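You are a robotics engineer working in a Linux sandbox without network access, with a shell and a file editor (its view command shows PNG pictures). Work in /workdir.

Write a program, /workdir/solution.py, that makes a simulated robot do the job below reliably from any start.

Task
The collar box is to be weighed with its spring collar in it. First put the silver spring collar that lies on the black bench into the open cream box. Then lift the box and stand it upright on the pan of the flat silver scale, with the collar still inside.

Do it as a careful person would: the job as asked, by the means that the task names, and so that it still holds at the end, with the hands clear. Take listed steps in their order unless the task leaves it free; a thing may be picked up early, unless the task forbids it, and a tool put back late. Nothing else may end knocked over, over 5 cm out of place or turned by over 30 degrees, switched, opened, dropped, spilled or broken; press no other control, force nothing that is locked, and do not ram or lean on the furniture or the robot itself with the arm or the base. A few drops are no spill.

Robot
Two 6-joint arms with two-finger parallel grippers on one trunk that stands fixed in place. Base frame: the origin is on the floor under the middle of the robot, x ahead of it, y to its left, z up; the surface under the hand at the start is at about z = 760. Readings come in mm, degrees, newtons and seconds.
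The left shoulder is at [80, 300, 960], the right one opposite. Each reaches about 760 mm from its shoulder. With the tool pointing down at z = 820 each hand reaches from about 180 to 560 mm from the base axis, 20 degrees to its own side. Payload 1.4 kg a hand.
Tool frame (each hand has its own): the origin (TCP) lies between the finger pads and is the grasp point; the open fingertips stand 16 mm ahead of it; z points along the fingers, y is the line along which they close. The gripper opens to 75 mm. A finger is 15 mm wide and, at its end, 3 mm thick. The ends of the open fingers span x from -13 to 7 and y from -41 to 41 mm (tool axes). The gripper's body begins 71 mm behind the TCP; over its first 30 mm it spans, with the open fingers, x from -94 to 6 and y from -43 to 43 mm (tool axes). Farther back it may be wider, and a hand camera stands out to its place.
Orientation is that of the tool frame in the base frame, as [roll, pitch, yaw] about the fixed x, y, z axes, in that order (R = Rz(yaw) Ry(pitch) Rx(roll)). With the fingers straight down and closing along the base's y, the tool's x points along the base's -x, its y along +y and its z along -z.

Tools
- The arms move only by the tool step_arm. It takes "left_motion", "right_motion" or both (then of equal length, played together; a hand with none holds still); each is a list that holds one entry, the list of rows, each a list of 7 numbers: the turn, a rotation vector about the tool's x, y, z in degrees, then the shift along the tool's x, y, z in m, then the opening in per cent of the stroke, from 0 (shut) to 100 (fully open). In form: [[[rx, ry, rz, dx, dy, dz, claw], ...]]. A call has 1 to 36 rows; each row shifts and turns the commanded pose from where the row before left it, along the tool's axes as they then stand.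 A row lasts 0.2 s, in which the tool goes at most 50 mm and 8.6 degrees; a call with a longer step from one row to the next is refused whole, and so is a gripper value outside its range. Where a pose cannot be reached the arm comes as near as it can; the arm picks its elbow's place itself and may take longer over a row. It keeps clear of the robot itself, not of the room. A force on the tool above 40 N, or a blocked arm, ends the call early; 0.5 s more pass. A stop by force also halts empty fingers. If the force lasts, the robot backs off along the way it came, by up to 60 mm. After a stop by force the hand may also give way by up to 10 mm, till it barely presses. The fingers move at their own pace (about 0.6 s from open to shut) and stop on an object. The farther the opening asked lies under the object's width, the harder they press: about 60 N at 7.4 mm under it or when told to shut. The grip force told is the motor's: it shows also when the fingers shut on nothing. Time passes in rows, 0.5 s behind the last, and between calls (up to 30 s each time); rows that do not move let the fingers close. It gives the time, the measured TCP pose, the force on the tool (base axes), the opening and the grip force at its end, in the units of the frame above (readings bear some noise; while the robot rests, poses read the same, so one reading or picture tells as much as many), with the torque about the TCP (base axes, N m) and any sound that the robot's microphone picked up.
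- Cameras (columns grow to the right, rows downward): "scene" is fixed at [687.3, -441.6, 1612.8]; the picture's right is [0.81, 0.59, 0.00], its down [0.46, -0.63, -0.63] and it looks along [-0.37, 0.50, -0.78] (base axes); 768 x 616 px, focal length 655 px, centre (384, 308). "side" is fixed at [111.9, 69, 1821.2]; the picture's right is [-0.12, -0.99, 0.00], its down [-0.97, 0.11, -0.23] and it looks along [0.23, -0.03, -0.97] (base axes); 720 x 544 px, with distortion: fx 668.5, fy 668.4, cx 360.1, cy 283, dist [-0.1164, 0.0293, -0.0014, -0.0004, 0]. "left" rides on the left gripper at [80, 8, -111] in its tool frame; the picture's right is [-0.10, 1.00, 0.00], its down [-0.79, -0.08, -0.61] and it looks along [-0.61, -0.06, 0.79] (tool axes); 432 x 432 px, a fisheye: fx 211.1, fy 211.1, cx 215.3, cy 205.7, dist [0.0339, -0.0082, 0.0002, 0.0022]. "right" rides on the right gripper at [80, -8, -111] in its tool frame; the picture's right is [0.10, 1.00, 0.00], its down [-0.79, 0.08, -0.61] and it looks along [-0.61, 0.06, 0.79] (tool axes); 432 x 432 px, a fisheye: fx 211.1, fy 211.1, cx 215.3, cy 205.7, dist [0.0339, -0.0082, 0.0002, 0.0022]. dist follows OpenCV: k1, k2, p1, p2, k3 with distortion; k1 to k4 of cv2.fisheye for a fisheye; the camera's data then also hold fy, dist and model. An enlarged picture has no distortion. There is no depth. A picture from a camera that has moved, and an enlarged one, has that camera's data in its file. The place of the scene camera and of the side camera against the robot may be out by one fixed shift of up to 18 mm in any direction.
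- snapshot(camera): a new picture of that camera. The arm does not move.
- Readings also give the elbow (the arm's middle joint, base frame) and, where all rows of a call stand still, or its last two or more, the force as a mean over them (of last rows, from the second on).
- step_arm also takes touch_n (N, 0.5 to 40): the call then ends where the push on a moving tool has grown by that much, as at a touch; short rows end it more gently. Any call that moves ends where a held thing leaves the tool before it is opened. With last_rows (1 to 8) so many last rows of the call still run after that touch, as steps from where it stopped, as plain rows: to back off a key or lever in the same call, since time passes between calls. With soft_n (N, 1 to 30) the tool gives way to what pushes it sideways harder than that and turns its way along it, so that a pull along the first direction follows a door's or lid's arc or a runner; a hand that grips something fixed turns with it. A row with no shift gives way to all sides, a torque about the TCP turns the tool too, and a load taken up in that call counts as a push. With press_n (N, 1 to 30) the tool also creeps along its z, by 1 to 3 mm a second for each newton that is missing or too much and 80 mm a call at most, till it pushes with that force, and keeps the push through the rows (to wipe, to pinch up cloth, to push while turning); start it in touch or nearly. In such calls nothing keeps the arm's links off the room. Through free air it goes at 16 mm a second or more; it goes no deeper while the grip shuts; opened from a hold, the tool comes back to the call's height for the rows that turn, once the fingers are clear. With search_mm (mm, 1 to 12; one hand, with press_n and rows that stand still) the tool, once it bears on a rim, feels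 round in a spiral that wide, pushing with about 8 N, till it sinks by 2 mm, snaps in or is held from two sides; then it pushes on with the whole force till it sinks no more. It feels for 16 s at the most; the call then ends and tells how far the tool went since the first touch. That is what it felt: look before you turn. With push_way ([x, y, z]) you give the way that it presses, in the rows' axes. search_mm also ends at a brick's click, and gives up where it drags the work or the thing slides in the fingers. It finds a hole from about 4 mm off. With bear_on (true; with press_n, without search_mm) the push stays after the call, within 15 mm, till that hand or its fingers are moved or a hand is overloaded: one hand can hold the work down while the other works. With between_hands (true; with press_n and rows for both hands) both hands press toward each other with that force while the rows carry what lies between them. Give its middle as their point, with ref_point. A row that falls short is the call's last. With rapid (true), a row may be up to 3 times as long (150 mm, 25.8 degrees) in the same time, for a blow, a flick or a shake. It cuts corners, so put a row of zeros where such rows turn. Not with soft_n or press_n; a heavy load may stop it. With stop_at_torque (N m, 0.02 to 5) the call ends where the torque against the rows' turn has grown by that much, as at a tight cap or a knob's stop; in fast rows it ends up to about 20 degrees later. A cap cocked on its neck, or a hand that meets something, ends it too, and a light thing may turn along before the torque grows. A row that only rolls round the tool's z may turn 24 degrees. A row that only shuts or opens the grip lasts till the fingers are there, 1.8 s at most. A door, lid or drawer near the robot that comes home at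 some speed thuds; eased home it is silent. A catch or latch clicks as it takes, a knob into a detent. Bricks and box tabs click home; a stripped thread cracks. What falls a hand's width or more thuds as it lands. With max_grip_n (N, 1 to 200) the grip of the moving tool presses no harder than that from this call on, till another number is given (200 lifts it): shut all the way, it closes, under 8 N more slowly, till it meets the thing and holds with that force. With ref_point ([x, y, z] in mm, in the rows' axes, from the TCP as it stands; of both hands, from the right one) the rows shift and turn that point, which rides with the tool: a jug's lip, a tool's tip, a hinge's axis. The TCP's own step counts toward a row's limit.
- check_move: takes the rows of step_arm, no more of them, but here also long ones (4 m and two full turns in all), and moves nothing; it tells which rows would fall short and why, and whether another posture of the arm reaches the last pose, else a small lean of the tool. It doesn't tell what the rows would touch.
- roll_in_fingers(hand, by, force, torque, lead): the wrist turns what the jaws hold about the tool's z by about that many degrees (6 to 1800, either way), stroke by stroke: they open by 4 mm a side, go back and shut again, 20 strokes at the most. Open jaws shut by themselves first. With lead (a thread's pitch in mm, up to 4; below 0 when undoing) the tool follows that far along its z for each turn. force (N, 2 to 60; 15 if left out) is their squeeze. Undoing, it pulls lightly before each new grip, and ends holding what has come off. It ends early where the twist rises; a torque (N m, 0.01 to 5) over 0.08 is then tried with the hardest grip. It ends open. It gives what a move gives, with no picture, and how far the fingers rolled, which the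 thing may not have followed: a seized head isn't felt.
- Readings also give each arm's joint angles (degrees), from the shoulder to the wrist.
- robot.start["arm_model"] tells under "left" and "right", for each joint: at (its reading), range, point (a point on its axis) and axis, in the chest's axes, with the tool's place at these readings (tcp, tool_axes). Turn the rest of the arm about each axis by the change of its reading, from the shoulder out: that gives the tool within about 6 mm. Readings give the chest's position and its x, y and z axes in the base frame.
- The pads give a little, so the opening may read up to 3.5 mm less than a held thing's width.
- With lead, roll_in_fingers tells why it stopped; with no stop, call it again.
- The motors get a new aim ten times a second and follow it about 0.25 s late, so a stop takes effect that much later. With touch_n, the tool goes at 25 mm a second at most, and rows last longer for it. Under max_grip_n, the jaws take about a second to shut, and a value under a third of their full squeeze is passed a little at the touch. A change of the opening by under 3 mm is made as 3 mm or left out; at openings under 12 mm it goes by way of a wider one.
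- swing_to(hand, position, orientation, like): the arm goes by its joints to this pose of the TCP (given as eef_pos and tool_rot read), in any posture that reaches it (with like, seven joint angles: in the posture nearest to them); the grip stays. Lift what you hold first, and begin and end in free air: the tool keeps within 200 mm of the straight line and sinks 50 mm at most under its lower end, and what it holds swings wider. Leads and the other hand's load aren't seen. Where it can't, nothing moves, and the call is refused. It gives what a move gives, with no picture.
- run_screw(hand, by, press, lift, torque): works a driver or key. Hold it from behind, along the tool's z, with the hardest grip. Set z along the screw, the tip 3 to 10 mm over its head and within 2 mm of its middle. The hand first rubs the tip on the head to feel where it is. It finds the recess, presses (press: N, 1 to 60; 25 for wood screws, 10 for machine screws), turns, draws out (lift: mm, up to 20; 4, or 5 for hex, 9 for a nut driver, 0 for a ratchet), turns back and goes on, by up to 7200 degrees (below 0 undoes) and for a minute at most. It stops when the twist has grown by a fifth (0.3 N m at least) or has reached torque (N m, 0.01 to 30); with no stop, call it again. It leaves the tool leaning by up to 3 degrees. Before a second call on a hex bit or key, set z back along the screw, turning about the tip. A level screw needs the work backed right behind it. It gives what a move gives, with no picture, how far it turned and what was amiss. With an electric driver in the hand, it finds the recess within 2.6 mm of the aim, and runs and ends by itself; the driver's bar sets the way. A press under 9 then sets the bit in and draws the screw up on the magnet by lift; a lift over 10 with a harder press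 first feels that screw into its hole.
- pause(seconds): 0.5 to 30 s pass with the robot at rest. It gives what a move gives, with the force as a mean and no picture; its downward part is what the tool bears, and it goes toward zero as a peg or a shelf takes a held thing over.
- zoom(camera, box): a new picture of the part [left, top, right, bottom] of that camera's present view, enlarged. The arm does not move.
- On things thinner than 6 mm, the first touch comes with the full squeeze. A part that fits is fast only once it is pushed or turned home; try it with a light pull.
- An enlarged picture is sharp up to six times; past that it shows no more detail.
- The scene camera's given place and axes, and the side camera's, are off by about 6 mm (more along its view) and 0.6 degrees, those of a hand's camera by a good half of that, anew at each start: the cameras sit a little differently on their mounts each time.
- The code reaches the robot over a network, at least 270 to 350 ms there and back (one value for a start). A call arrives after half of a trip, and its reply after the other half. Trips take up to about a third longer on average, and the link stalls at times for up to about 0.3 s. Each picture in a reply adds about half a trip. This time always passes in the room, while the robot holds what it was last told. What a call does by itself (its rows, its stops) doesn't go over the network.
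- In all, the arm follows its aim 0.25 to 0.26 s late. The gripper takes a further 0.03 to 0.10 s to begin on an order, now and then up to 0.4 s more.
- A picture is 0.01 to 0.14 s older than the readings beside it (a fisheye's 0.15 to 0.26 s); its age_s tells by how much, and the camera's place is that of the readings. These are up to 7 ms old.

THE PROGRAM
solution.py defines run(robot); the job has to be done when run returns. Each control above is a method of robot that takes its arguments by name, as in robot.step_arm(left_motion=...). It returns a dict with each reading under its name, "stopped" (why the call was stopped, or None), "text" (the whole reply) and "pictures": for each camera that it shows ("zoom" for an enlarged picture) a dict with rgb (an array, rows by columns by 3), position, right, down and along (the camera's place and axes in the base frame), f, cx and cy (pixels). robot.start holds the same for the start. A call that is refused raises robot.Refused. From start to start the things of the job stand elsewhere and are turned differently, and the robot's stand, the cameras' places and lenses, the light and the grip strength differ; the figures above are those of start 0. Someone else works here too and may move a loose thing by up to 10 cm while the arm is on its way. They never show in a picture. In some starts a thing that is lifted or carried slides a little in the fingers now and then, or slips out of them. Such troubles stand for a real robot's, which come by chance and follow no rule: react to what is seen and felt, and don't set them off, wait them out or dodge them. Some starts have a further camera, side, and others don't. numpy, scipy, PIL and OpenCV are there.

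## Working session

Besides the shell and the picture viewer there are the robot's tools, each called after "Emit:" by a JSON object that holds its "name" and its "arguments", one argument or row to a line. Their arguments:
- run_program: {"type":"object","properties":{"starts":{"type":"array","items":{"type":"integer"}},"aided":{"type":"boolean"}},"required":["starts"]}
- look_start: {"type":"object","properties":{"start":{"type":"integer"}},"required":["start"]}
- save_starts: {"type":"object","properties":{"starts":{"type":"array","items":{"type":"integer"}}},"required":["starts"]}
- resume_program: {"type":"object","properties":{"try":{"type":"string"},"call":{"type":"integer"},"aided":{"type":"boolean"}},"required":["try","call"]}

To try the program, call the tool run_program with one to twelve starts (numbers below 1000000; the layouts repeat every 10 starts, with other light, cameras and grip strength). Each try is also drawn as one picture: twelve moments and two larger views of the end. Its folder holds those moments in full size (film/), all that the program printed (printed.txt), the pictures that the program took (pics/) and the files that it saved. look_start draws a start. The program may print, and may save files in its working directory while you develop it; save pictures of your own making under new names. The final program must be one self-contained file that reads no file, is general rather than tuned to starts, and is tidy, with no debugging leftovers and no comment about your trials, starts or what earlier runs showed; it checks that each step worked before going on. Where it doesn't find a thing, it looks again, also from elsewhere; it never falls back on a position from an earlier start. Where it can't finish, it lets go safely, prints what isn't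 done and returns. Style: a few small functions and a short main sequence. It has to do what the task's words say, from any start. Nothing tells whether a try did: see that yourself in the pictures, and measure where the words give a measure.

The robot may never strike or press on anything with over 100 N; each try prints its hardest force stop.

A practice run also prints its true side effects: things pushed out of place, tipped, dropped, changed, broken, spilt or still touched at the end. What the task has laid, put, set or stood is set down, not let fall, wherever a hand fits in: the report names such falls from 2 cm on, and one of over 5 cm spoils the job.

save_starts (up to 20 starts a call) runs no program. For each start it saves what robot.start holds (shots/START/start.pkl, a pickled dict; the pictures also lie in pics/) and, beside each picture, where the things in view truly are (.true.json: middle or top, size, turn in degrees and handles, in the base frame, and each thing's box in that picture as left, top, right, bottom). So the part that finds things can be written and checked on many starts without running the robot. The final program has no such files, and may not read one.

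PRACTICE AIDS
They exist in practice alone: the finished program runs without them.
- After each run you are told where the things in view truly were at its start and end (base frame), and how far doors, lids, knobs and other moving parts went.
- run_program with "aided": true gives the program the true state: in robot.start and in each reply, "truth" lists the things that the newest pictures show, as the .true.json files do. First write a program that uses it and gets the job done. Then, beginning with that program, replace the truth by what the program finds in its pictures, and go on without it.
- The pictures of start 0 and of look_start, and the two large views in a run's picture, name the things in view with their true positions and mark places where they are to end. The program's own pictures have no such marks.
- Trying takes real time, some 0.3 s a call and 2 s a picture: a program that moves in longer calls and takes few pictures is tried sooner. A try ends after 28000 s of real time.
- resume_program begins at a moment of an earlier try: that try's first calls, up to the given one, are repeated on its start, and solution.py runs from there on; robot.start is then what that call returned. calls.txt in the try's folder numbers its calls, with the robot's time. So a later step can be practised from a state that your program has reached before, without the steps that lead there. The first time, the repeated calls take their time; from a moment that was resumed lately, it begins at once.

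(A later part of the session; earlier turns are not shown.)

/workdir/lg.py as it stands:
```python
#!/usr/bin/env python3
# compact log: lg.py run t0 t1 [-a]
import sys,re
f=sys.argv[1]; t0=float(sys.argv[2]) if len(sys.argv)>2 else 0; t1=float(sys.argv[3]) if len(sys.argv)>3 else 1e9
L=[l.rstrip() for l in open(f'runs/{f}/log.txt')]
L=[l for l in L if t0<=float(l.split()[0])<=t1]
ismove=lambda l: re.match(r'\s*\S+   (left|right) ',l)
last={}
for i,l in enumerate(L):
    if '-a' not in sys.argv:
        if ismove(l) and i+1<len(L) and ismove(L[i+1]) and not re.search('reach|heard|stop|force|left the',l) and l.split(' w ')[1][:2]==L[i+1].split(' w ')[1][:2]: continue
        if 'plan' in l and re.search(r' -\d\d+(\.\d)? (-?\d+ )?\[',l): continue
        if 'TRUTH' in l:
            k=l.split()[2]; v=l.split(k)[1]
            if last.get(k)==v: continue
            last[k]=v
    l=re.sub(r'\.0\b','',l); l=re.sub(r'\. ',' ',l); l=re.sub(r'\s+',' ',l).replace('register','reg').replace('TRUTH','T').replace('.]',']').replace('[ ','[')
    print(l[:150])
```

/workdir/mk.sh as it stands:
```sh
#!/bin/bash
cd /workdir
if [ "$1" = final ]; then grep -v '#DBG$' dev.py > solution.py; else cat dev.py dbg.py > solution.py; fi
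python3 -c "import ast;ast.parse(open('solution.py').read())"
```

Emit:
{"name": "run_program", "arguments": {
  "starts": [500,511,522,533,544,555,566,577,588,599,608]
}}

```text
start 500: the program ran to its end; ended at 359 s after 191 calls; force stops 0; side effects: none; picture: runs/022_start500/film.png
truly, at the start (base frame, mm): spring collar middle [459.0, -160.0, 771.0], turned 142.0 degrees; A-marked box middle [412.0, 56.0, 848.0], turned -176.0 degrees; kitchen scale pan top [364.0, 290.0, 778.0], turned -90.0 degrees; kitchen scale middle [346.0, 290.0, 769.0], turned -90.0 degrees; kitchen scale tare button middle [260.0, 235.0, 779.0], slid to -0.0 (shut 0.0, open 2.0); collar grip middle [482.0, -161.0, 775.0], turned to -0.0 degrees (shut 0.0, open 40.0); A-marked box front latch middle [552.0, 65.0, 911.0], turned to 165.0 degrees (shut 0.0, open 165.0); A-marked box rear latch middle [272.0, 47.0, 911.0], turned to 165.0 degrees (shut 0.0, open 165.0); grey latch tongue middle [562.0, 66.0, 904.0], turned to 0.0 degrees (shut 0.0, open 20.0); grey latch tongue middle [262.0, 46.0, 904.0], turned to 0.0 degrees (shut 0.0, open 20.0)
truly, at the end (base frame, mm): spring collar middle [391.0, 271.0, 792.0], turned 143.0 degrees; A-marked box top [365.0, 290.0, 781.0], turned 144.0 degrees; A-marked box middle [365.0, 290.0, 866.0], turned 144.0 degrees; kitchen scale pan top [364.0, 290.0, 778.0], turned -90.0 degrees; A-marked box rear latch middle [250.0, 372.0, 929.0], turned to 165.0 degrees (shut 0.0, open 165.0); grey latch tongue middle [243.0, 378.0, 922.0], turned to 0.0 degrees (shut 0.0, open 20.0); A-marked box front latch middle [479.0, 208.0, 929.0], turned to 165.0 degrees (shut 0.0, open 165.0); kitchen scale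 middle [346.0, 290.0, 769.0], turned -90.0 degrees; grey latch tongue middle [487.0, 203.0, 922.0], turned to 0.0 degrees (shut 0.0, open 20.0); collar grip middle [415.0, 270.0, 796.0], turned to -0.0 degrees (shut 0.0, open 40.0); kitchen scale tare button middle [260.0, 235.0, 779.0], slid to -0.0 (shut 0.0, open 2.0)
truly, parts that move: kitchen scale tare button slides from 0 (shut) to 2 (open) mm: -0 at the start, -0 to -0 on the way, -0 at the end; collar grip turns from 0 (shut) to 40 (open) degrees: -0 at the start, -0 to 2.6 on the way, -0 at the end; A-marked box front latch turns from 0 (shut) to 165 (open) degrees: 165 at the start, 165 to 165 on the way, 165 at the end; A-marked box rear latch turns from 0 (shut) to 165 (open) degrees: 165 at the start, 165 to 165 on the way, 165 at the end; grey latch tongue turns from 0 (shut) to 20 (open) degrees: 0 at the start, 0 to 0 on the way, 0 at the end; grey latch tongue turns from 0 (shut) to 20 (open) degrees: 0 at the start, 0 to 0 on the way, 0 at the end; grey latch tongue turns from 0 (shut) to 20 (open) degrees: 0 at the start, 0 to 0 on the way, 0 at the end; grey latch tongue turns from 0 (shut) to 20 (open) degrees: 0 at the start, 0 to 0 on the way, 0 at the end
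Not done: standing the box on the scale (the box could not be stood on the scale)

start 511: the program ran to its end; ended at 150 s after 82 calls; force stops 0; side effects: none; picture: runs/022_start511/film.png
truly, at the start (base frame, mm): spring collar middle [652.0, -229.0, 771.0], turned 157.0 degrees; A-marked box middle [568.0, -27.0, 848.0], turned 11.0 degrees; kitchen scale pan top [548.0, 228.0, 778.0], turned -90.0 degrees; kitchen scale tare button middle [444.0, 173.0, 779.0], slid to -0.0 (shut 0.0, open 2.0); kitchen scale middle [530.0, 228.0, 769.0], turned -90.0 degrees; grey latch tongue middle [420.0, -55.0, 904.0], turned to 0.0 degrees (shut 0.0, open 20.0); A-marked box front latch middle [430.0, -53.0, 911.0], turned to 165.0 degrees (shut 0.0, open 165.0); collar grip middle [676.0, -223.0, 775.0], turned to -0.0 degrees (shut 0.0, open 40.0); A-marked box rear latch middle [706.0, -1.0, 911.0], turned to 165.0 degrees (shut 0.0, open 165.0); grey latch tongue middle [716.0, 1.0, 904.0], turned to 0.0 degrees (shut 0.0, open 20.0)
truly, at the end (base frame, mm): spring collar middle [571.0, 227.0, 792.0], turned 161.0 degrees; A-marked box top [546.0, 250.0, 781.0], turned -24.0 degrees; A-marked box middle [546.0, 250.0, 866.0], turned -24.0 degrees; kitchen scale pan top [548.0, 228.0, 778.0], turned -90.0 degrees; kitchen scale tare button middle [444.0, 173.0, 779.0], slid to -0.0 (shut 0.0, open 2.0); kitchen scale middle [530.0, 228.0, 769.0], turned -90.0 degrees; collar grip middle [594.0, 234.0, 796.0], turned to -0.0 degrees (shut 0.0, open 40.0); A-marked box rear latch middle [675.0, 194.0, 929.0], turned to 165.0 degrees (shut 0.0, open 165.0); grey latch tongue middle [684.0, 190.0, 922.0], turned to 0.0 degrees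 (shut 0.0, open 20.0)
truly, parts that move: kitchen scale tare button slides from 0 (shut) to 2 (open) mm: -0 at the start, -0 to -0 on the way, -0 at the end; grey latch tongue turns from 0 (shut) to 20 (open) degrees: 0 at the start, 0 to 0 on the way, 0 at the end; A-marked box front latch turns from 0 (shut) to 165 (open) degrees: 165 at the start, 165 to 165 on the way, 165 at the end; collar grip turns from 0 (shut) to 40 (open) degrees: -0 at the start, -0 to 3.2 on the way, -0 at the end; A-marked box rear latch turns from 0 (shut) to 165 (open) degrees: 165 at the start, 165 to 165 on the way, 165 at the end; grey latch tongue turns from 0 (shut) to 20 (open) degrees: 0 at the start, 0 to 0 on the way, 0 at the end; grey latch tongue turns from 0 (shut) to 20 (open) degrees: 0 at the start, 0 to 0 on the way, 0 at the end; grey latch tongue turns from 0 (shut) to 20 (open) degrees: 0 at the start, 0 to 0 on the way, 0 at the end

start 522: the program ran to its end; ended at 139 s after 78 calls; force stops 0; side effects: none; picture: runs/022_start522/film.png
truly, at the start (base frame, mm): spring collar middle [503.0, -215.0, 771.0], turned 180.0 degrees; A-marked box top [476.0, 19.0, 763.0], turned 180.0 degrees; A-marked box middle [476.0, 19.0, 848.0], turned 180.0 degrees; kitchen scale pan top [548.0, 255.0, 778.0], turned -90.0 degrees; kitchen scale tare button middle [444.0, 200.0, 779.0], slid to -0.0 (shut 0.0, open 2.0); kitchen scale middle [530.0, 255.0, 769.0], turned -90.0 degrees; collar grip middle [523.0, -201.0, 775.0], turned to -0.0 degrees (shut 0.0, open 40.0); A-marked box front latch middle [617.0, 18.0, 911.0], turned to 165.0 degrees (shut 0.0, open 165.0); grey latch tongue middle [626.0, 18.0, 904.0], turned to 0.0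 degrees (shut 0.0, open 20.0)
truly, at the end (base frame, mm): spring collar middle [552.0, 290.0, 792.0], turned -89.0 degrees; A-marked box top [545.0, 255.0, 781.0], turned -89.0 degrees; A-marked box middle [545.0, 255.0, 866.0], turned -89.0 degrees; kitchen scale pan top [548.0, 255.0, 778.0], turned -90.0 degrees; A-marked box front latch middle [542.0, 395.0, 929.0], turned to 165.0 degrees (shut 0.0, open 165.0); grey latch tongue middle [542.0, 405.0, 922.0], turned to 0.0 degrees (shut 0.0, open 20.0); kitchen scale tare button middle [444.0, 200.0, 779.0], slid to -0.0 (shut 0.0, open 2.0); collar grip middle [538.0, 309.0, 796.0], turned to -0.0 degrees (shut 0.0, open 40.0); A-marked box rear latch middle [549.0, 114.0, 929.0], turned to 165.0 degrees (shut 0.0, open 165.0); kitchen scale middle [530.0, 255.0, 769.0], turned -90.0 degrees; grey latch tongue middle [549.0, 104.0, 922.0], turned to 0.0 degrees (shut 0.0, open 20.0)
truly, parts that move: kitchen scale tare button slides from 0 (shut) to 2 (open) mm: -0 at the start, -0 to -0 on the way, -0 at the end; collar grip turns from 0 (shut) to 40 (open) degrees: -0 at the start, -0 to 2.4 on the way, -0 at the end; A-marked box front latch turns from 0 (shut) to 165 (open) degrees: 165 at the start, 165 to 165 on the way, 165 at the end; grey latch tongue turns from 0 (shut) to 20 (open) degrees: 0 at the start, 0 to 0 on the way, 0 at the end; A-marked box rear latch turns from 0 (shut) to 165 (open) degrees: 165 at the start, 165 to 165 on the way, 165 at the end; grey latch tongue turns from 0 (shut) to 20 (open) degrees: 0 at the start, 0 to 0 on the way, 0 at the end; grey latch tongue turns from 0 (shut) to 20 (open) degrees: 0 at the start, 0 to 0 on the way, 0 at the end; grey latch tongue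 turns from 0 (shut) to 20 (open) degrees: 0 at the start, 0 to 0 on the way, 0 at the end

start 533: the program ran to its end; ended at 145 s after 80 calls; force stops 0; side effects: none; picture: runs/022_start533/film.png
truly, at the start (base frame, mm): spring collar middle [564.0, -164.0, 771.0], turned -178.0 degrees; A-marked box middle [457.0, 16.0, 848.0], turned 4.0 degrees; kitchen scale pan top [485.0, 240.0, 778.0], turned -90.0 degrees; kitchen scale middle [467.0, 240.0, 769.0], turned -90.0 degrees; kitchen scale tare button middle [381.0, 185.0, 779.0], slid to -0.0 (shut 0.0, open 2.0); collar grip middle [583.0, -150.0, 775.0], turned to -0.0 degrees (shut 0.0, open 40.0); A-marked box rear latch middle [597.0, 26.0, 911.0], turned to 165.0 degrees (shut 0.0, open 165.0); grey latch tongue middle [607.0, 27.0, 904.0], turned to 0.0 degrees (shut 0.0, open 20.0)
truly, at the end (base frame, mm): spring collar middle [506.0, 223.0, 792.0], turned 142.0 degrees; A-marked box top [489.0, 245.0, 781.0], turned -35.0 degrees; A-marked box middle [489.0, 245.0, 866.0], turned -35.0 degrees; kitchen scale pan top [485.0, 240.0, 778.0], turned -90.0 degrees; kitchen scale tare button middle [381.0, 185.0, 779.0], slid to -0.0 (shut 0.0, open 2.0); kitchen scale middle [467.0, 240.0, 769.0], turned -90.0 degrees; collar grip middle [530.0, 222.0, 796.0], turned to -0.0 degrees (shut 0.0, open 40.0); A-marked box rear latch middle [604.0, 164.0, 929.0], turned to 165.0 degrees (shut 0.0, open 165.0); grey latch tongue middle [612.0, 159.0, 922.0], turned to 0.0 degrees (shut 0.0, open 20.0)
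truly, parts that move: kitchen scale tare button slides from 0 (shut) to 2 (open) mm: -0 at the start, -0 to -0 on the way, -0 at the end; collar grip turns from 0 (shut) to 40 (open) degrees: -0 at the start, -0 to 2.6 on the way, -0 at the end; A-marked box rear latch turns from 0 (shut) to 165 (open) degrees: 165 at the start, 165 to 165 on the way, 165 at the end; grey latch tongue turns from 0 (shut) to 20 (open) degrees: 0 at the start, 0 to 0 on the way, 0 at the end; grey strap end turns from 0 (shut) to 33 (open) degrees: -0 at the start, -0 to -0 on the way, -0 at the end; A-marked box lid handle slides from 0 (shut) to 22 (open) mm: -0 at the start, -0 to -0 on the way, -0 at the end; A-marked box front latch turns from 0 (shut) to 165 (open) degrees: 165 at the start, 165 to 165 on the way, 165 at the end; grey latch tongue turns from 0 (shut) to 20 (open) degrees: 0 at the start, 0 to 0 on the way, 0 at the end

start 544: the program ran to its end; ended at 135 s after 72 calls; force stops 0; side effects: none; picture: runs/022_start544/film.png
truly, at the start (base frame, mm): spring collar middle [367.0, -209.0, 771.0], turned -94.0 degrees; A-marked box middle [520.0, 93.0, 848.0], turned 0.0 degrees; kitchen scale pan top [498.0, 303.0, 778.0], turned -90.0 degrees; kitchen scale tare button middle [394.0, 248.0, 779.0], slid to -0.0 (shut 0.0, open 2.0); kitchen scale middle [480.0, 303.0, 769.0], turned -90.0 degrees; collar grip middle [354.0, -189.0, 775.0], turned to -0.0 degrees (shut 0.0, open 40.0); A-marked box front latch middle [379.0, 93.0, 911.0], turned to 165.0 degrees (shut 0.0, open 165.0); grey latch tongue middle [370.0, 93.0, 904.0], turned to 0.0 degrees (shut 0.0, open 20.0); A-marked box rear latch middle [661.0, 93.0, 911.0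], turned to 165.0 degrees (shut 0.0, open 165.0); grey latch tongue middle [670.0, 93.0, 904.0], turned to 0.0 degrees (shut 0.0, open 20.0)
truly, at the end (base frame, mm): spring collar middle [501.0, 336.0, 792.0], turned -73.0 degrees; A-marked box top [499.0, 309.0, 781.0], turned 92.0 degrees; A-marked box middle [499.0, 309.0, 866.0], turned 92.0 degrees; kitchen scale pan top [498.0, 303.0, 778.0], turned -90.0 degrees; collar grip middle [481.0, 351.0, 796.0], turned to -0.0 degrees (shut 0.0, open 40.0); kitchen scale tare button middle [394.0, 248.0, 779.0], slid to -0.0 (shut 0.0, open 2.0); A-marked box front latch middle [505.0, 168.0, 929.0], turned to 165.0 degrees (shut 0.0, open 165.0); grey latch tongue middle [505.0, 158.0, 922.0], turned to 0.0 degrees (shut 0.0, open 20.0); kitchen scale middle [480.0, 303.0, 769.0], turned -90.0 degrees
truly, parts that move: kitchen scale tare button slides from 0 (shut) to 2 (open) mm: -0 at the start, -0 to -0 on the way, -0 at the end; collar grip turns from 0 (shut) to 40 (open) degrees: -0 at the start, -0 to 2.6 on the way, -0 at the end; A-marked box front latch turns from 0 (shut) to 165 (open) degrees: 165 at the start, 165 to 165 on the way, 165 at the end; grey latch tongue turns from 0 (shut) to 20 (open) degrees: 0 at the start, 0 to 0 on the way, 0 at the end; A-marked box rear latch turns from 0 (shut) to 165 (open) degrees: 165 at the start, 165 to 165 on the way, 165 at the end; grey latch tongue turns from 0 (shut) to 20 (open) degrees: 0 at the start, 0 to 0 on the way, 0 at the end; grey latch tongue turns from 0 (shut) to 20 (open) degrees: 0 at the start, 0 to 0 on the way, 0 at the end; grey strap end turns from 0 (shut) to 33 (open) degrees: -0 at the start, -0 to -0 on the way, -0 at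 the end

start 555: the program ran to its end; ended at 209 s after 109 calls; force stops 0; side effects: none; picture: runs/022_start555/film.png
truly, at the start (base frame, mm): spring collar middle [585.0, -275.0, 771.0], turned 73.0 degrees; A-marked box middle [612.0, -34.0, 848.0], turned 12.0 degrees; kitchen scale tare button middle [475.0, 135.0, 779.0], slid to -0.0 (shut 0.0, open 2.0); collar grip middle [592.0, -298.0, 775.0], turned to -0.0 degrees (shut 0.0, open 40.0); kitchen scale middle [561.0, 190.0, 769.0], turned -90.0 degrees; grey latch tongue middle [465.0, -65.0, 904.0], turned to 0.0 degrees (shut 0.0, open 20.0); A-marked box front latch middle [474.0, -63.0, 911.0], turned to 165.0 degrees (shut 0.0, open 165.0)
truly, at the end (base frame, mm): spring collar middle [580.0, 190.0, 792.0], turned -99.0 degrees; A-marked box top [578.0, 192.0, 781.0], turned 92.0 degrees; A-marked box middle [578.0, 192.0, 866.0], turned 92.0 degrees; kitchen scale pan top [578.0, 192.0, 778.0], turned -91.0 degrees; A-marked box rear latch middle [573.0, 333.0, 929.0], turned to 165.0 degrees (shut 0.0, open 165.0); grey latch tongue middle [573.0, 342.0, 922.0], turned to 0.0 degrees (shut 0.0, open 20.0); kitchen scale tare button middle [472.0, 140.0, 779.0], slid to -0.0 (shut 0.0, open 2.0); collar grip middle [569.0, 211.0, 796.0], turned to -0.0 degrees (shut 0.0, open 40.0); kitchen scale middle [560.0, 192.0, 769.0], turned -91.0 degrees
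truly, parts that move: kitchen scale tare button slides from 0 (shut) to 2 (open) mm: -0 at the start, -0 to -0 on the way, -0 at the end; collar grip turns from 0 (shut) to 40 (open) degrees: -0 at the start, -0 to 3.2 on the way, -0 at the end; grey latch tongue turns from 0 (shut) to 20 (open) degrees: 0 at the start, 0 to 0 on the way, 0 at the end; A-marked box front latch turns from 0 (shut) to 165 (open) degrees: 165 at the start, 165 to 165 on the way, 165 at the end; grey latch tongue turns from 0 (shut) to 20 (open) degrees: 0 at the start, 0 to 0 on the way, 0 at the end; A-marked box rear latch turns from 0 (shut) to 165 (open) degrees: 165 at the start, 165 to 165 on the way, 165 at the end; grey latch tongue turns from 0 (shut) to 20 (open) degrees: 0 at the start, 0 to 0 on the way, 0 at the end; grey strap end turns from 0 (shut) to 33 (open) degrees: -0 at the start, -0 to -0 on the way, -0 at the end

start 566: the program ran to its end; ended at 147 s after 79 calls; force stops 0; side effects: none; picture: runs/022_start566/film.png
truly, at the start (base frame, mm): spring collar middle [344.0, -239.0, 771.0], turned 162.0 degrees; A-marked box top [425.0, -21.0, 763.0], turned -173.0 degrees; A-marked box middle [425.0, -21.0, 848.0], turned -173.0 degrees; kitchen scale pan top [498.0, 223.0, 778.0], turned -90.0 degrees; collar grip middle [367.0, -232.0, 775.0], turned to -0.0 degrees (shut 0.0, open 40.0); kitchen scale middle [480.0, 223.0, 769.0], turned -90.0 degrees; kitchen scale tare button middle [394.0, 168.0, 779.0], slid to -0.0 (shut 0.0, open 2.0); A-marked box front latch middle [565.0, -3.0, 911.0], turned to 165.0 degrees (shut 0.0, open 165.0); grey latch tongue middle [574.0, -2.0, 904.0], turned to 0.0 degrees (shut 0.0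, open 20.0)
truly, at the end (base frame, mm): spring collar middle [498.0, 239.0, 792.0], turned -88.0 degrees; A-marked box top [499.0, 226.0, 781.0], turned -89.0 degrees; A-marked box middle [499.0, 226.0, 866.0], turned -89.0 degrees; kitchen scale pan top [498.0, 223.0, 778.0], turned -90.0 degrees; A-marked box front latch middle [495.0, 367.0, 929.0], turned to 165.0 degrees (shut 0.0, open 165.0); grey latch tongue middle [495.0, 377.0, 922.0], turned to 0.0 degrees (shut 0.0, open 20.0); collar grip middle [483.0, 258.0, 796.0], turned to -0.0 degrees (shut 0.0, open 40.0); kitchen scale tare button middle [394.0, 168.0, 779.0], slid to -0.0 (shut 0.0, open 2.0); kitchen scale middle [480.0, 223.0, 769.0], turned -90.0 degrees; A-marked box rear latch middle [502.0, 86.0, 929.0], turned to 165.0 degrees (shut 0.0, open 165.0); grey latch tongue middle [502.0, 76.0, 922.0], turned to 0.0 degrees (shut 0.0, open 20.0)
truly, parts that move: collar grip turns from 0 (shut) to 40 (open) degrees: -0 at the start, -0 to 2.3 on the way, -0 at the end; kitchen scale tare button slides from 0 (shut) to 2 (open) mm: -0 at the start, -0 to -0 on the way, -0 at the end; A-marked box front latch turns from 0 (shut) to 165 (open) degrees: 165 at the start, 165 to 165 on the way, 165 at the end; grey latch tongue turns from 0 (shut) to 20 (open) degrees: 0 at the start, 0 to 0 on the way, 0 at the end; grey latch tongue turns from 0 (shut) to 20 (open) degrees: 0 at the start, 0 to 0 on the way, 0 at the end; grey latch tongue turns from 0 (shut) to 20 (open) degrees: 0 at the start, 0 to 0 on the way, 0 at the end; A-marked box rear latch turns from 0 (shut) to 165 (open) degrees: 165 at the start, 165 to 165 on the way, 165 at the end; grey latch tongue turns from 0 (shut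) to 20 (open) degrees: 0 at the start, 0 to 0 on the way, 0 at the end

start 577: the program ran to its end; ended at 142 s after 78 calls; force stops 0; side effects: none; picture: runs/022_start577/film.png
truly, at the start (base frame, mm): spring collar middle [625.0, -284.0, 771.0], turned -133.0 degrees; A-marked box top [539.0, 33.0, 763.0], turned -8.0 degrees; A-marked box middle [539.0, 33.0, 848.0], turned -8.0 degrees; kitchen scale pan top [615.0, 290.0, 778.0], turned -90.0 degrees; kitchen scale tare button middle [511.0, 235.0, 779.0], slid to -0.0 (shut 0.0, open 2.0); kitchen scale middle [597.0, 290.0, 769.0], turned -90.0 degrees; grey latch tongue middle [390.0, 53.0, 904.0], turned to 0.0 degrees (shut 0.0, open 20.0); A-marked box front latch middle [400.0, 52.0, 911.0], turned to 165.0 degrees (shut 0.0, open 165.0); collar grip middle [628.0, -260.0, 775.0], turned to -0.0 degrees (shut 0.0, open 40.0); A-marked box rear latch middle [678.0, 14.0, 911.0], turned to 165.0 degrees (shut 0.0, open 165.0); grey latch tongue middle [688.0, 13.0, 904.0], turned to 0.0 degrees (shut 0.0, open 20.0)
truly, at the end (base frame, mm): spring collar middle [616.0, 332.0, 792.0], turned -70.0 degrees; A-marked box top [615.0, 293.0, 781.0], turned 93.0 degrees; A-marked box middle [615.0, 293.0, 866.0], turned 93.0 degrees; kitchen scale pan top [615.0, 290.0, 778.0], turned -90.0 degrees; A-marked box rear latch middle [608.0, 434.0, 929.0], turned to 165.0 degrees (shut 0.0, open 165.0); grey latch tongue middle [608.0, 444.0, 922.0], turned to 0.0 degrees (shut 0.0, open 20.0); kitchen scale tare button middle [511.0, 235.0, 779.0], slid to -0.0 (shut 0.0, open 2.0); collar grip middle [596.0, 346.0, 796.0], turned to -0.0 degrees (shut 0.0, open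 40.0); A-marked box front latch middle [622.0, 153.0, 929.0], turned to 165.0 degrees (shut 0.0, open 165.0); kitchen scale middle [597.0, 290.0, 769.0], turned -90.0 degrees; grey latch tongue middle [622.0, 143.0, 922.0], turned to 0.0 degrees (shut 0.0, open 20.0)
truly, parts that move: kitchen scale tare button slides from 0 (shut) to 2 (open) mm: -0 at the start, -0 to -0 on the way, -0 at the end; grey latch tongue turns from 0 (shut) to 20 (open) degrees: 0 at the start, 0 to 0 on the way, 0 at the end; A-marked box front latch turns from 0 (shut) to 165 (open) degrees: 165 at the start, 165 to 165 on the way, 165 at the end; collar grip turns from 0 (shut) to 40 (open) degrees: -0 at the start, -0 to 2.5 on the way, -0 at the end; A-marked box rear latch turns from 0 (shut) to 165 (open) degrees: 165 at the start, 165 to 165 on the way, 165 at the end; grey latch tongue turns from 0 (shut) to 20 (open) degrees: 0 at the start, 0 to 0 on the way, 0 at the end; grey latch tongue turns from 0 (shut) to 20 (open) degrees: 0 at the start, 0 to 0 on the way, 0 at the end; grey strap end turns from 0 (shut) to 33 (open) degrees: -0 at the start, -0 to -0 on the way, -0 at the end

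start 588: the program ran to its end; ended at 143 s after 77 calls; force stops 0; side effects: none; picture: runs/022_start588/film.png
truly, at the start (base frame, mm): spring collar middle [450.0, -442.0, 771.0], turned -127.0 degrees; A-marked box top [422.0, -238.0, 763.0], turned -173.0 degrees; A-marked box middle [422.0, -238.0, 848.0], turned -173.0 degrees; kitchen scale pan top [448.0, -2.0, 778.0], turned -90.0 degrees; kitchen scale middle [430.0, -2.0, 769.0], turned -90.0 degrees; collar grip middle [451.0, -418.0, 775.0], turned to -0.0 degrees (shut 0.0, open 40.0); grey latch tongue middle [273.0, -256.0, 904.0], turned to 0.0 degrees (shut 0.0, open 20.0); A-marked box rear latch middle [282.0, -254.0, 911.0], turned to 165.0 degrees (shut 0.0, open 165.0); kitchen scale tare button middle [344.0, -57.0, 779.0], slid to -0.0 (shut 0.0, open 2.0)
truly, at the end (base frame, mm): spring collar middle [476.0, -23.0, 792.0], turned 147.0 degrees; A-marked box top [447.0, -6.0, 781.0], turned 143.0 degrees; A-marked box middle [447.0, -6.0, 866.0], turned 143.0 degrees; kitchen scale pan top [448.0, -2.0, 778.0], turned -90.0 degrees; A-marked box front latch middle [560.0, -90.0, 929.0], turned to 165.0 degrees (shut 0.0, open 165.0); grey latch tongue middle [568.0, -96.0, 922.0], turned to 0.0 degrees (shut 0.0, open 20.0); kitchen scale tare button middle [344.0, -57.0, 779.0], slid to -0.0 (shut 0.0, open 2.0); collar grip middle [500.0, -21.0, 796.0], turned to -0.0 degrees (shut 0.0, open 40.0); kitchen scale middle [430.0, -2.0, 769.0], turned -90.0 degrees
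truly, parts that move: collar grip turns from 0 (shut) to 40 (open) degrees: -0 at the start, -0 to 2.5 on the way, -0 at the end; grey latch tongue turns from 0 (shut) to 20 (open) degrees: 0 at the start, 0 to 0 on the way, 0 at the end; A-marked box rear latch turns from 0 (shut) to 165 (open) degrees: 165 at the start, 165 to 165 on the way, 165 at the end; kitchen scale tare button slides from 0 (shut) to 2 (open) mm: -0 at the start, -0 to -0 on the way, -0 at the end; grey latch tongue turns from 0 (shut) to 20 (open) degrees: 0 at the start, 0 to 0 on the way, 0 at the end; A-marked box front latch turns from 0 (shut) to 165 (open) degrees: 165 at the start, 165 to 165 on the way, 165 at the end; grey latch tongue turns from 0 (shut) to 20 (open) degrees: 0 at the start, 0 to 0 on the way, 0 at the end

start 599: the program ran to its end; ended at 194 s after 107 calls; force stops 0; side effects: none; picture: runs/022_start599/film.png
truly, at the start (base frame, mm): spring collar middle [447.0, -321.0, 771.0], turned -123.0 degrees; A-marked box top [661.0, -121.0, 763.0], turned 89.0 degrees; A-marked box middle [661.0, -121.0, 848.0], turned 89.0 degrees; kitchen scale pan top [577.0, 190.0, 778.0], turned -90.0 degrees; collar grip middle [446.0, -297.0, 775.0], turned to -0.0 degrees (shut 0.0, open 40.0); kitchen scale tare button middle [473.0, 135.0, 779.0], slid to -0.0 (shut 0.0, open 2.0); kitchen scale middle [559.0, 190.0, 769.0], turned -90.0 degrees; grey latch tongue middle [659.0, -271.0, 904.0], turned to 0.0 degrees (shut 0.0, open 20.0); A-marked box front latch middle [660.0, -262.0, 911.0], turned to 165.0 degrees (shut 0.0, open 165.0); grey latch tongue middle [663.0, 29.0, 904.0], turned to 0.0 degrees (shut 0.0, open 20.0);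 A-marked box rear latch middle [662.0, 20.0, 911.0], turned to 165.0 degrees (shut 0.0, open 165.0)
truly, at the end (base frame, mm): spring collar middle [574.0, 201.0, 792.0], turned -83.0 degrees; A-marked box middle [576.0, 192.0, 866.0], turned 92.0 degrees; grey latch tongue middle [569.0, 342.0, 922.0], turned to 0.0 degrees (shut 0.0, open 20.0); collar grip middle [558.0, 218.0, 796.0], turned to -0.0 degrees (shut 0.0, open 40.0); kitchen scale tare button middle [473.0, 135.0, 779.0], slid to -0.0 (shut 0.0, open 2.0); kitchen scale middle [559.0, 190.0, 769.0], turned -90.0 degrees; A-marked box front latch middle [581.0, 52.0, 929.0], turned to 165.0 degrees (shut 0.0, open 165.0)
truly, parts that move: collar grip turns from 0 (shut) to 40 (open) degrees: -0 at the start, -0 to 3.1 on the way, -0 at the end; kitchen scale tare button slides from 0 (shut) to 2 (open) mm: -0 at the start, -0 to -0 on the way, -0 at the end; grey latch tongue turns from 0 (shut) to 20 (open) degrees: 0 at the start, 0 to 0 on the way, 0 at the end; A-marked box front latch turns from 0 (shut) to 165 (open) degrees: 165 at the start, 165 to 165 on the way, 165 at the end; grey latch tongue turns from 0 (shut) to 20 (open) degrees: 0 at the start, 0 to 0 on the way, 0 at the end; A-marked box rear latch turns from 0 (shut) to 165 (open) degrees: 165 at the start, 165 to 165 on the way, 165 at the end; grey latch tongue turns from 0 (shut) to 20 (open) degrees: 0 at the start, 0 to 0 on the way, 0 at the end; grey strap end turns from 0 (shut) to 33 (open) degrees: -0 at the start, -0 to -0 on the way, -0 at the end

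start 608: the program ran to its end; ended at 154 s after 77 calls; force stops 0; side effects: none; picture: runs/022_start608/film.png
truly, at the start (base frame, mm): spring collar middle [450.0, -442.0, 771.0], turned -127.0 degrees; A-marked box top [422.0, -238.0, 763.0], turned -173.0 degrees; A-marked box middle [422.0, -238.0, 848.0], turned -173.0 degrees; kitchen scale pan top [448.0, -2.0, 778.0], turned -90.0 degrees; kitchen scale middle [430.0, -2.0, 769.0], turned -90.0 degrees; collar grip middle [451.0, -418.0, 775.0], turned to -0.0 degrees (shut 0.0, open 40.0); grey latch tongue middle [273.0, -256.0, 904.0], turned to 0.0 degrees (shut 0.0, open 20.0); A-marked box rear latch middle [282.0, -254.0, 911.0], turned to 165.0 degrees (shut 0.0, open 165.0); kitchen scale tare button middle [344.0, -57.0, 779.0], slid to -0.0 (shut 0.0, open 2.0)
truly, at the end (base frame, mm): spring collar middle [482.0, -11.0, 792.0], turned 144.0 degrees; A-marked box top [451.0, 3.0, 781.0], turned 144.0 degrees; A-marked box middle [451.0, 3.0, 866.0], turned 144.0 degrees; kitchen scale pan top [448.0, -2.0, 778.0], turned -90.0 degrees; grey latch tongue middle [329.0, 91.0, 922.0], turned to 0.0 degrees (shut 0.0, open 20.0); A-marked box rear latch middle [337.0, 85.0, 929.0], turned to 165.0 degrees (shut 0.0, open 165.0)
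truly, parts that move: collar grip turns from 0 (shut) to 40 (open) degrees: -0 at the start, -0 to 3.2 on the way, -0 at the end; grey latch tongue turns from 0 (shut) to 20 (open) degrees: 0 at the start, 0 to 0 on the way, 0 at the end; A-marked box rear latch turns from 0 (shut) to 165 (open) degrees: 165 at the start, 165 to 165 on the way, 165 at the end; kitchen scale tare button slides from 0 (shut) to 2 (open) mm: -0 at the start, -0 to -0 on the way, -0 at the end; A-marked box front latch turns from 0 (shut) to 165 (open) degrees: 165 at the start, 165 to 165 on the way, 165 at the end; grey latch tongue turns from 0 (shut) to 20 (open) degrees: 0 at the start, 0 to 0 on the way, 0 at the end; grey latch tongue turns from 0 (shut) to 20 (open) degrees: 0 at the start, 0 to 0 on the way, 0 at the end; grey latch tongue turns from 0 (shut) to 20 (open) degrees: 0 at the start, 0 to 0 on the way, 0 at the end
```

```bash
cd /workdir; ./mk.sh dev
```

```text
(no output)
```

View /workdir/runs/022_start500/film.png

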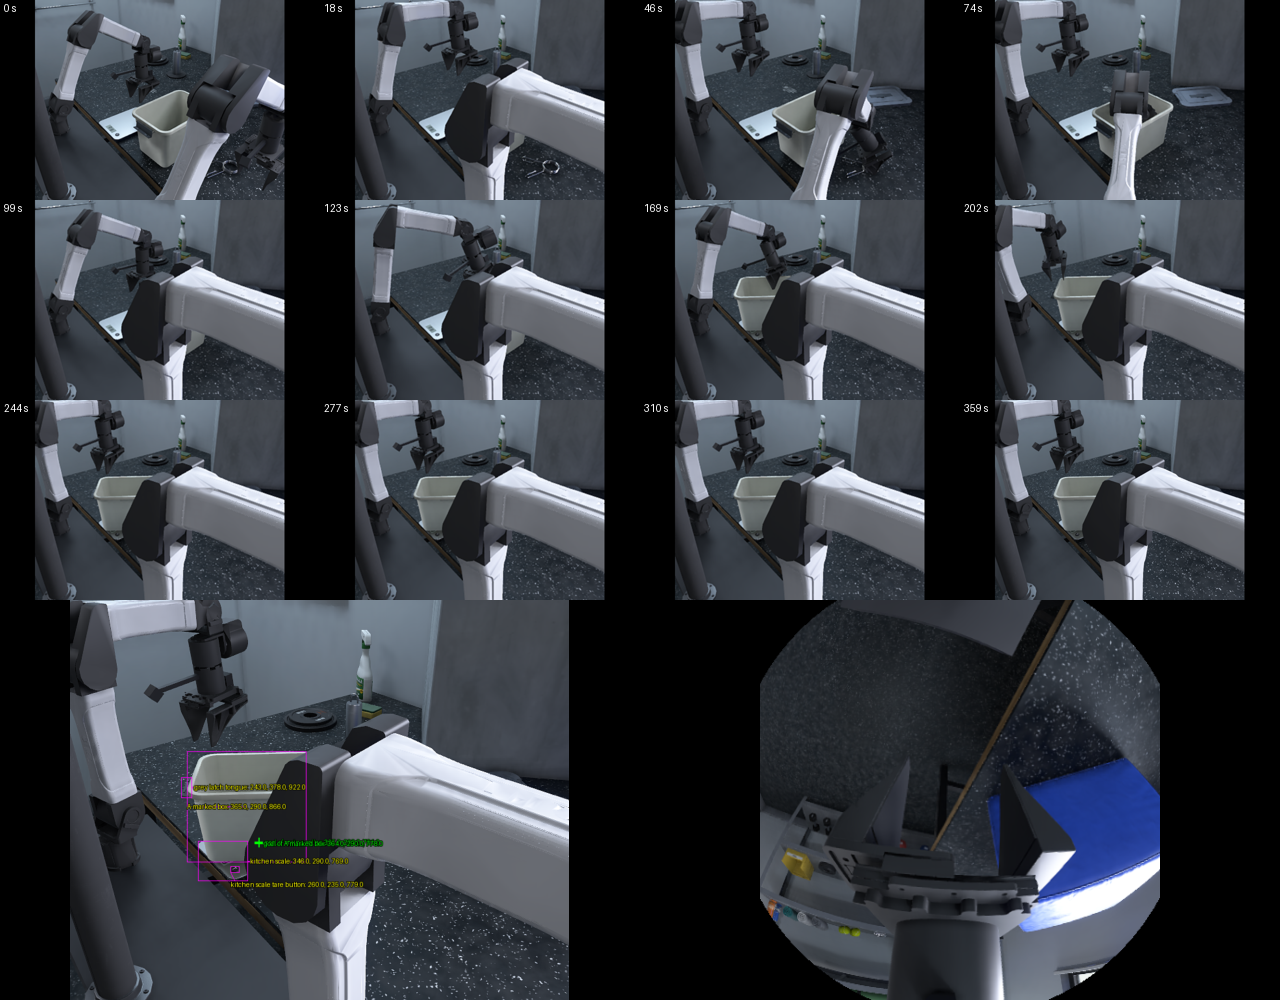

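Emit:
{"name": "run_program", "arguments": {
  "starts": [500,555],
  "aided": true
}}

```text
start 500: the program ran to its end; ended at 354 s after 188 calls; force stops 0; side effects: none; picture: runs/023_start500/film.png
truly, at the start (base frame, mm): spring collar middle [459.0, -160.0, 771.0], turned 142.0 degrees; A-marked box middle [412.0, 56.0, 848.0], turned -176.0 degrees; kitchen scale pan top [364.0, 290.0, 778.0], turned -90.0 degrees; kitchen scale middle [346.0, 290.0, 769.0], turned -90.0 degrees; kitchen scale tare button middle [260.0, 235.0, 779.0], slid to -0.0 (shut 0.0, open 2.0); collar grip middle [482.0, -161.0, 775.0], turned to -0.0 degrees (shut 0.0, open 40.0); A-marked box front latch middle [552.0, 65.0, 911.0], turned to 165.0 degrees (shut 0.0, open 165.0); A-marked box rear latch middle [272.0, 47.0, 911.0], turned to 165.0 degrees (shut 0.0, open 165.0); grey latch tongue middle [562.0, 66.0, 904.0], turned to 0.0 degrees (shut 0.0, open 20.0); grey latch tongue middle [262.0, 46.0, 904.0], turned to 0.0 degrees (shut 0.0, open 20.0)
truly, at the end (base frame, mm): spring collar middle [385.0, 265.0, 792.0], turned 144.0 degrees; A-marked box top [363.0, 284.0, 781.0], turned 144.0 degrees; A-marked box middle [363.0, 284.0, 866.0], turned 144.0 degrees; kitchen scale pan top [364.0, 290.0, 778.0], turned -90.0 degrees; A-marked box rear latch middle [249.0, 367.0, 929.0], turned to 165.0 degrees (shut 0.0, open 165.0); grey latch tongue middle [241.0, 373.0, 922.0], turned to 0.0 degrees (shut 0.0, open 20.0); A-marked box front latch middle [477.0, 201.0, 929.0], turned to 165.0 degrees (shut 0.0, open 165.0); kitchen scale middle [346.0, 290.0, 769.0], turned -90.0 degrees; collar grip middle [409.0, 265.0,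 796.0], turned to -0.0 degrees (shut 0.0, open 40.0); grey latch tongue middle [485.0, 195.0, 922.0], turned to 0.0 degrees (shut 0.0, open 20.0); kitchen scale tare button middle [260.0, 235.0, 779.0], slid to -0.0 (shut 0.0, open 2.0)
truly, parts that move: kitchen scale tare button slides from 0 (shut) to 2 (open) mm: -0 at the start, -0 to -0 on the way, -0 at the end; collar grip turns from 0 (shut) to 40 (open) degrees: -0 at the start, -0 to 3.1 on the way, -0 at the end; A-marked box front latch turns from 0 (shut) to 165 (open) degrees: 165 at the start, 165 to 165 on the way, 165 at the end; A-marked box rear latch turns from 0 (shut) to 165 (open) degrees: 165 at the start, 165 to 165 on the way, 165 at the end; grey latch tongue turns from 0 (shut) to 20 (open) degrees: 0 at the start, 0 to 0 on the way, 0 at the end; grey latch tongue turns from 0 (shut) to 20 (open) degrees: 0 at the start, 0 to 0 on the way, 0 at the end; grey latch tongue turns from 0 (shut) to 20 (open) degrees: 0 at the start, 0 to 0 on the way, 0 at the end; grey latch tongue turns from 0 (shut) to 20 (open) degrees: 0 at the start, 0 to 0 on the way, 0 at the end
Not done: standing the box on the scale (the box could not be stood on the scale)

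start 555: the program ran to its end; ended at 210 s after 109 calls; force stops 0; side effects: none; picture: runs/023_start555/film.png
truly, at the start (base frame, mm): spring collar middle [585.0, -275.0, 771.0], turned 73.0 degrees; A-marked box middle [612.0, -34.0, 848.0], turned 12.0 degrees; kitchen scale tare button middle [475.0, 135.0, 779.0], slid to -0.0 (shut 0.0, open 2.0); collar grip middle [592.0, -298.0, 775.0], turned to -0.0 degrees (shut 0.0, open 40.0); kitchen scale middle [561.0, 190.0, 769.0], turned -90.0 degrees; grey latch tongue middle [465.0, -65.0, 904.0], turned to 0.0 degrees (shut 0.0, open 20.0); A-marked box front latch middle [474.0, -63.0, 911.0], turned to 165.0 degrees (shut 0.0, open 165.0)
truly, at the end (base frame, mm): spring collar middle [596.0, 192.0, 792.0], turned -101.0 degrees; A-marked box middle [584.0, 197.0, 866.0], turned 82.0 degrees; A-marked box rear latch middle [605.0, 337.0, 929.0], turned to 165.0 degrees (shut 0.0, open 165.0); grey latch tongue middle [606.0, 346.0, 922.0], turned to 0.0 degrees (shut 0.0, open 20.0); kitchen scale tare button middle [475.0, 135.0, 779.0], slid to -0.0 (shut 0.0, open 2.0); collar grip middle [586.0, 214.0, 796.0], turned to -0.0 degrees (shut 0.0, open 40.0); kitchen scale middle [561.0, 190.0, 769.0], turned -90.0 degrees; A-marked box front latch middle [564.0, 58.0, 929.0], turned to 165.0 degrees (shut 0.0, open 165.0); grey latch tongue middle [563.0, 49.0, 922.0], turned to 0.0 degrees (shut 0.0, open 20.0)
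truly, parts that move: kitchen scale tare button slides from 0 (shut) to 2 (open) mm: -0 at the start, -0 to -0 on the way, -0 at the end; collar grip turns from 0 (shut) to 40 (open) degrees: -0 at the start, -0 to 2.8 on the way, -0 at the end; grey latch tongue turns from 0 (shut) to 20 (open) degrees: 0 at the start, 0 to 0 on the way, 0 at the end; A-marked box front latch turns from 0 (shut) to 165 (open) degrees: 165 at the start, 165 to 165 on the way, 165 at the end; grey latch tongue turns from 0 (shut) to 20 (open) degrees: 0 at the start, 0 to 0 on the way, 0 at the end; A-marked box rear latch turns from 0 (shut) to 165 (open) degrees: 165 at the start, 165 to 165 on the way, 165 at the end; grey latch tongue turns from 0 (shut) to 20 (open) degrees: 0 at the start, 0 to 0 on the way, 0 at the end; grey strap end turns from 0 (shut) to 33 (open) degrees: -0 at the start, -0 to -0 on the way, -0 at the end
```

```bash
cd /workdir; cat runs/023_start500/pics/000_scene.json | tr -d '\n ' | cut -c1-400; echo; ./lg.py 023_start500 0 36 | grep -v "pick plan" | cut -c1-120 | head -40; ./lg.py 023_start500 180 222 | cut -c1-120 | head -42
```

```text
{"position":[-120.5,-537.7,1422.0],"right":[0.7833,-0.6216,0.0],"down":[-0.3047,-0.384,-0.8716],"along":[0.5418,0.6828,-0.4902],"f":763.3,"cx":384.0,"cy":308.0,"age_s":0.051}

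 0 to [122 -532 1030 | -75 5 0]
 5.2 right 22 [121 -529 1028 | -74.8 4.8 -0.2] F [0 4 -2] w 74.9 0
 5.2 to [292 362 1030 | 15 5 0]
 8.3 left 11 [294 361 1029 | 14.8 4.7 0] F [5 1 3] w 74.9 0
 8.3 T collar [459, -160, 771] 142 0 759
 8.3 T box [412, 56, 848] -176 0 760
 8.3 T scale [346, 290, 769] -90 0 760
 8.3 fit 1 box [236 24 760 | 84 0 0] -> [240 27 754 | 87.7 0 0] 0.22 zoom vis 0.40
 8.3 fit 2 box [240 288 760 | 87 0 0] -> [241 295 754 | 86.8 0 0] 0.25 zoom vis 0.86
 8.3 fit 3 box [296 616 760 | 72 0 0] -> [299 619 785 | 74.7 0 0] 0.13 zoom vis 0.96
 8.3 fit 4 fingers [397 -299 885 | -179.8 0.1 179.6] -> [391 -302 885 | -179.8 0.1 179.6] 0.63 hand vis 1.00
 8.3 reg [-2.8 -8.2 1.3 3 -1.4 0.3] 98 96
 8.3 fit 5 fingers [398 297 886 | 179.4 0.3 -179.5] -> [398 300 886 | 179.4 0.3 -179.5] 0.79 hand vis 1.00
 8.3 reg [2.1 5.4 4 0.9 -0.2 -2.6] 107 107
 8.3 fit 6 box [228 20 760 | 84 0 0] -> [233 20 765 | 86.4 1.4 0.1] 0.24 zoom vis 0.39
 8.3 fit 7 box [232 284 760 | 84 0 0] -> [237 280 762 | 88.3 0.7 -1] 0.26 zoom vis 0.82
 8.3 fit 8 box [296 616 760 | 72 0 0] -> [305 609 756 | 74.9 1.1 -2.8] 0.16 zoom vis 0.90
 8.3 to [400 300 1020 | -0 6.1 -0]
 18.6 left 6 [398 300 1024 | 0.6 7 -0.3] F [0 1 0] w 74.9 0.1
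 18.6 reg [-4.6 -0.4 2.7 0.2 -0.1 -0 ] 135 135
 18.6 fit 9 box [424 52 760 | 0 0 0] -> [422 60 769 | 2.1 0.6 -0.1] 0.64 hand vis 0.70
 18.6 fit 10 box [392 48 760 | 0 0 0] -> [414 60 769 | 2.7 -0.5 -0.1] 0.67 hand vis 0.69
 18.6 to [292 362 1030 | 15 3.1 -0]
 22.7 left 6 [296 364 1026 | 14.6 2.7 0.2] F [5 2 3] w 74.9 0
 22.7 fit 11 collar [495 -178 760 | 144.9 0 0] -> [495 -177 759 | 142 0 0] 0.82 zoom vis 1.00
 22.7 to [482 -167 860 | -42.2 34.7 2.5]
 35.2 right 28 [484 -166 869 | -42.8 34.5 3.8] F [-0 0 2] w 74.9 0.1
184.5 left 13 [284 422 972 | 58.2 13.4 -4.1] F [2 1 2] w 50.4 0.1
184.5 reg [-0.4 -6.4 -2.4 0.4 0.1 -1 ] 99 84
184.5 fit 75 box [351 360 749 | -123 -5.9 -1.3] -> [350 358 750 | -122.8 -6 -1.5] 0.58 zoom vis 0.61
184.5 fit 76 box [377 326 760 | 147 0 0] -> [386 329 761 | 143.4 0.5 -2.1] 0.53 zoom vis 0.53
184.5 fit 77 box [357 362 760 | -123 0 0] -> [348 354 752 | -122.8 -6.1 -1.6] 0.58 zoom vis 0.61
184.5 fit 78 box [337 330 760 | -123 0 0] -> [335 324 767 | -122.5 -6.6 -1.5] 0.55 zoom vis 0.59
184.5 follow box 1 0.73
184.5 fit 79 box [351 360 749 | -123 -5.9 -1.3] -> [365 336 727 | -127 -7.9 3.7] 0.32 hand vis 0.77
184.5 fit 80 box [385 314 760 | -39 0 0] -> [372 291 777 | -36.4 -0.7 -2.2] 0.59 hand vis 0.57
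184.5 fit 81 box [413 294 760 | -36 0 0] -> [399 298 761 | -37.5 -2 -2.3] 0.37 hand vis 0.65
184.5 fit 82 box [329 302 760 | -129 0 0] -> [329 294 768 | -126.3 -1.1 0.5] 0.38 hand vis 0.51
184.5 NOTE followed box [49 54 24 | 86.5 -1.6 3.8]
184.5 fit 83 box [372 291 777 | -36.4 -0.7 -2.2] -> [371 290 778 | -36.3 -0.8 -1] 0.63 hand vis 0.55
184.5 to [292 362 1030 | 15 4.1 0]
191.3 left 12 [290 365 1030 | 16 4.9 0.5] F [-4 -0 -4] w 50.4 0
191.3 fit 84 box [380 328 760 | -33.3 0 0] -> [390 337 757 | -36.8 -0.6 2.3] 0.57 zoom vis 0.54
191.3 fit 85 box [340 328 760 | -117.3 0 0] -> [333 319 769 | -122.6 -6.8 -1.5] 0.59 zoom vis 0.62
191.3 fit 86 box [360 376 760 | -120.3 0 0] -> [352 361 748 | -123 -5.9 -1.4] 0.62 zoom vis 0.65
191.3 fit 87 scale [347 288 764 | 0 0 0] -> [344 289 764 | 3 0 0] 0.28 zoom vis 0.20
191.3 fit 88 scale [340 413 760 | -4 0 0] -> [344 416 762 | -3 0 0] 0.27 zoom vis 0.30
191.3 fit 89 scale [337 158 760 | -1.3 0 0] -> [341 160 761 | -0.5 0 0] 0.23 zoom vis 0.43
191.3 fit 90 scale [310 383 760 | -1.3 0 0] -> [313 391 763 | -0.9 0 0] 0.26 zoom vis 0.47
191.3 follow scale 1 0.72
191.3 on scale? [4 74 -16 | -123 -5.9 -1.4] button 35
191.3 carry plan left 0 0 30 18 [8 3 17 0 85]
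191.3 carry plan left 0 180 36 32 [-0 20 19 1 -94]
191.3 carry plan left 180 0 39 32 [1 20 20 -0 35]
191.3 carry plan left 180 180 0 18 [-72 -11 19 1 36]
191.3 to [287 422 972 | 58.3 14.1 -3.8]
200.7 left 12 [288 418 972 | 57.2 13.5 -3.7] F [3 1 2] w 50.4 0
200.7 reg [0.2 -0.8 -1.5 -0.1 -0 0.2] 111 98
200.7 fit 91 box [352 361 748 | -123 -5.9 -1.4] -> [352 363 748 | -122.9 -5.9 -1.5] 0.58 zoom vis 0.61
200.7 fit 92 box [378 327 760 | 150 0 0] -> [385 325 763 | 143.5 0.6 -2] 0.54 zoom vis 0.53
200.7 fit 93 box [358 363 760 | -123 0 0] -> [349 357 751 | -122.8 -5.9 -1.6] 0.57 zoom vis 0.61
200.7 fit 94 box [338 331 760 | -123 0 0] -> [336 324 767 | -122.5 -6.7 -1.5] 0.55 zoom vis 0.59
200.7 follow box 1 0.73
200.7 fit 95 box [352 361 748 | -123 -5.9 -1.4] -> [364 338 735 | -127.4 -8.5 0.9] 0.27 hand vis 0.73
200.7 fit 96 box [394 311 760 | -39 0 0] -> [381 293 769 | -37.4 -2.2 -5.4] 0.51 hand vis 0.62
200.7 fit 97 box [366 295 760 | -45 0 0] -> [380 294 771 | -42.2 -4.3 -0.9] 0.52 hand vis 0.57
200.7 fit 98 box [326 299 760 | -129 0 0] -> [326 293 768 | -126.4 -1.4 0.1] 0.38 hand vis 0.49
200.7 NOTE followed box [43 60 19 | 80.3 -4.6 5.2]
200.7 fit 99 box [380 294 771 | -42.2 -4.3 -0.9] -> [380 294 770 | -42.2 -4.3 -1.2] 0.52 hand vis 0.57
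```

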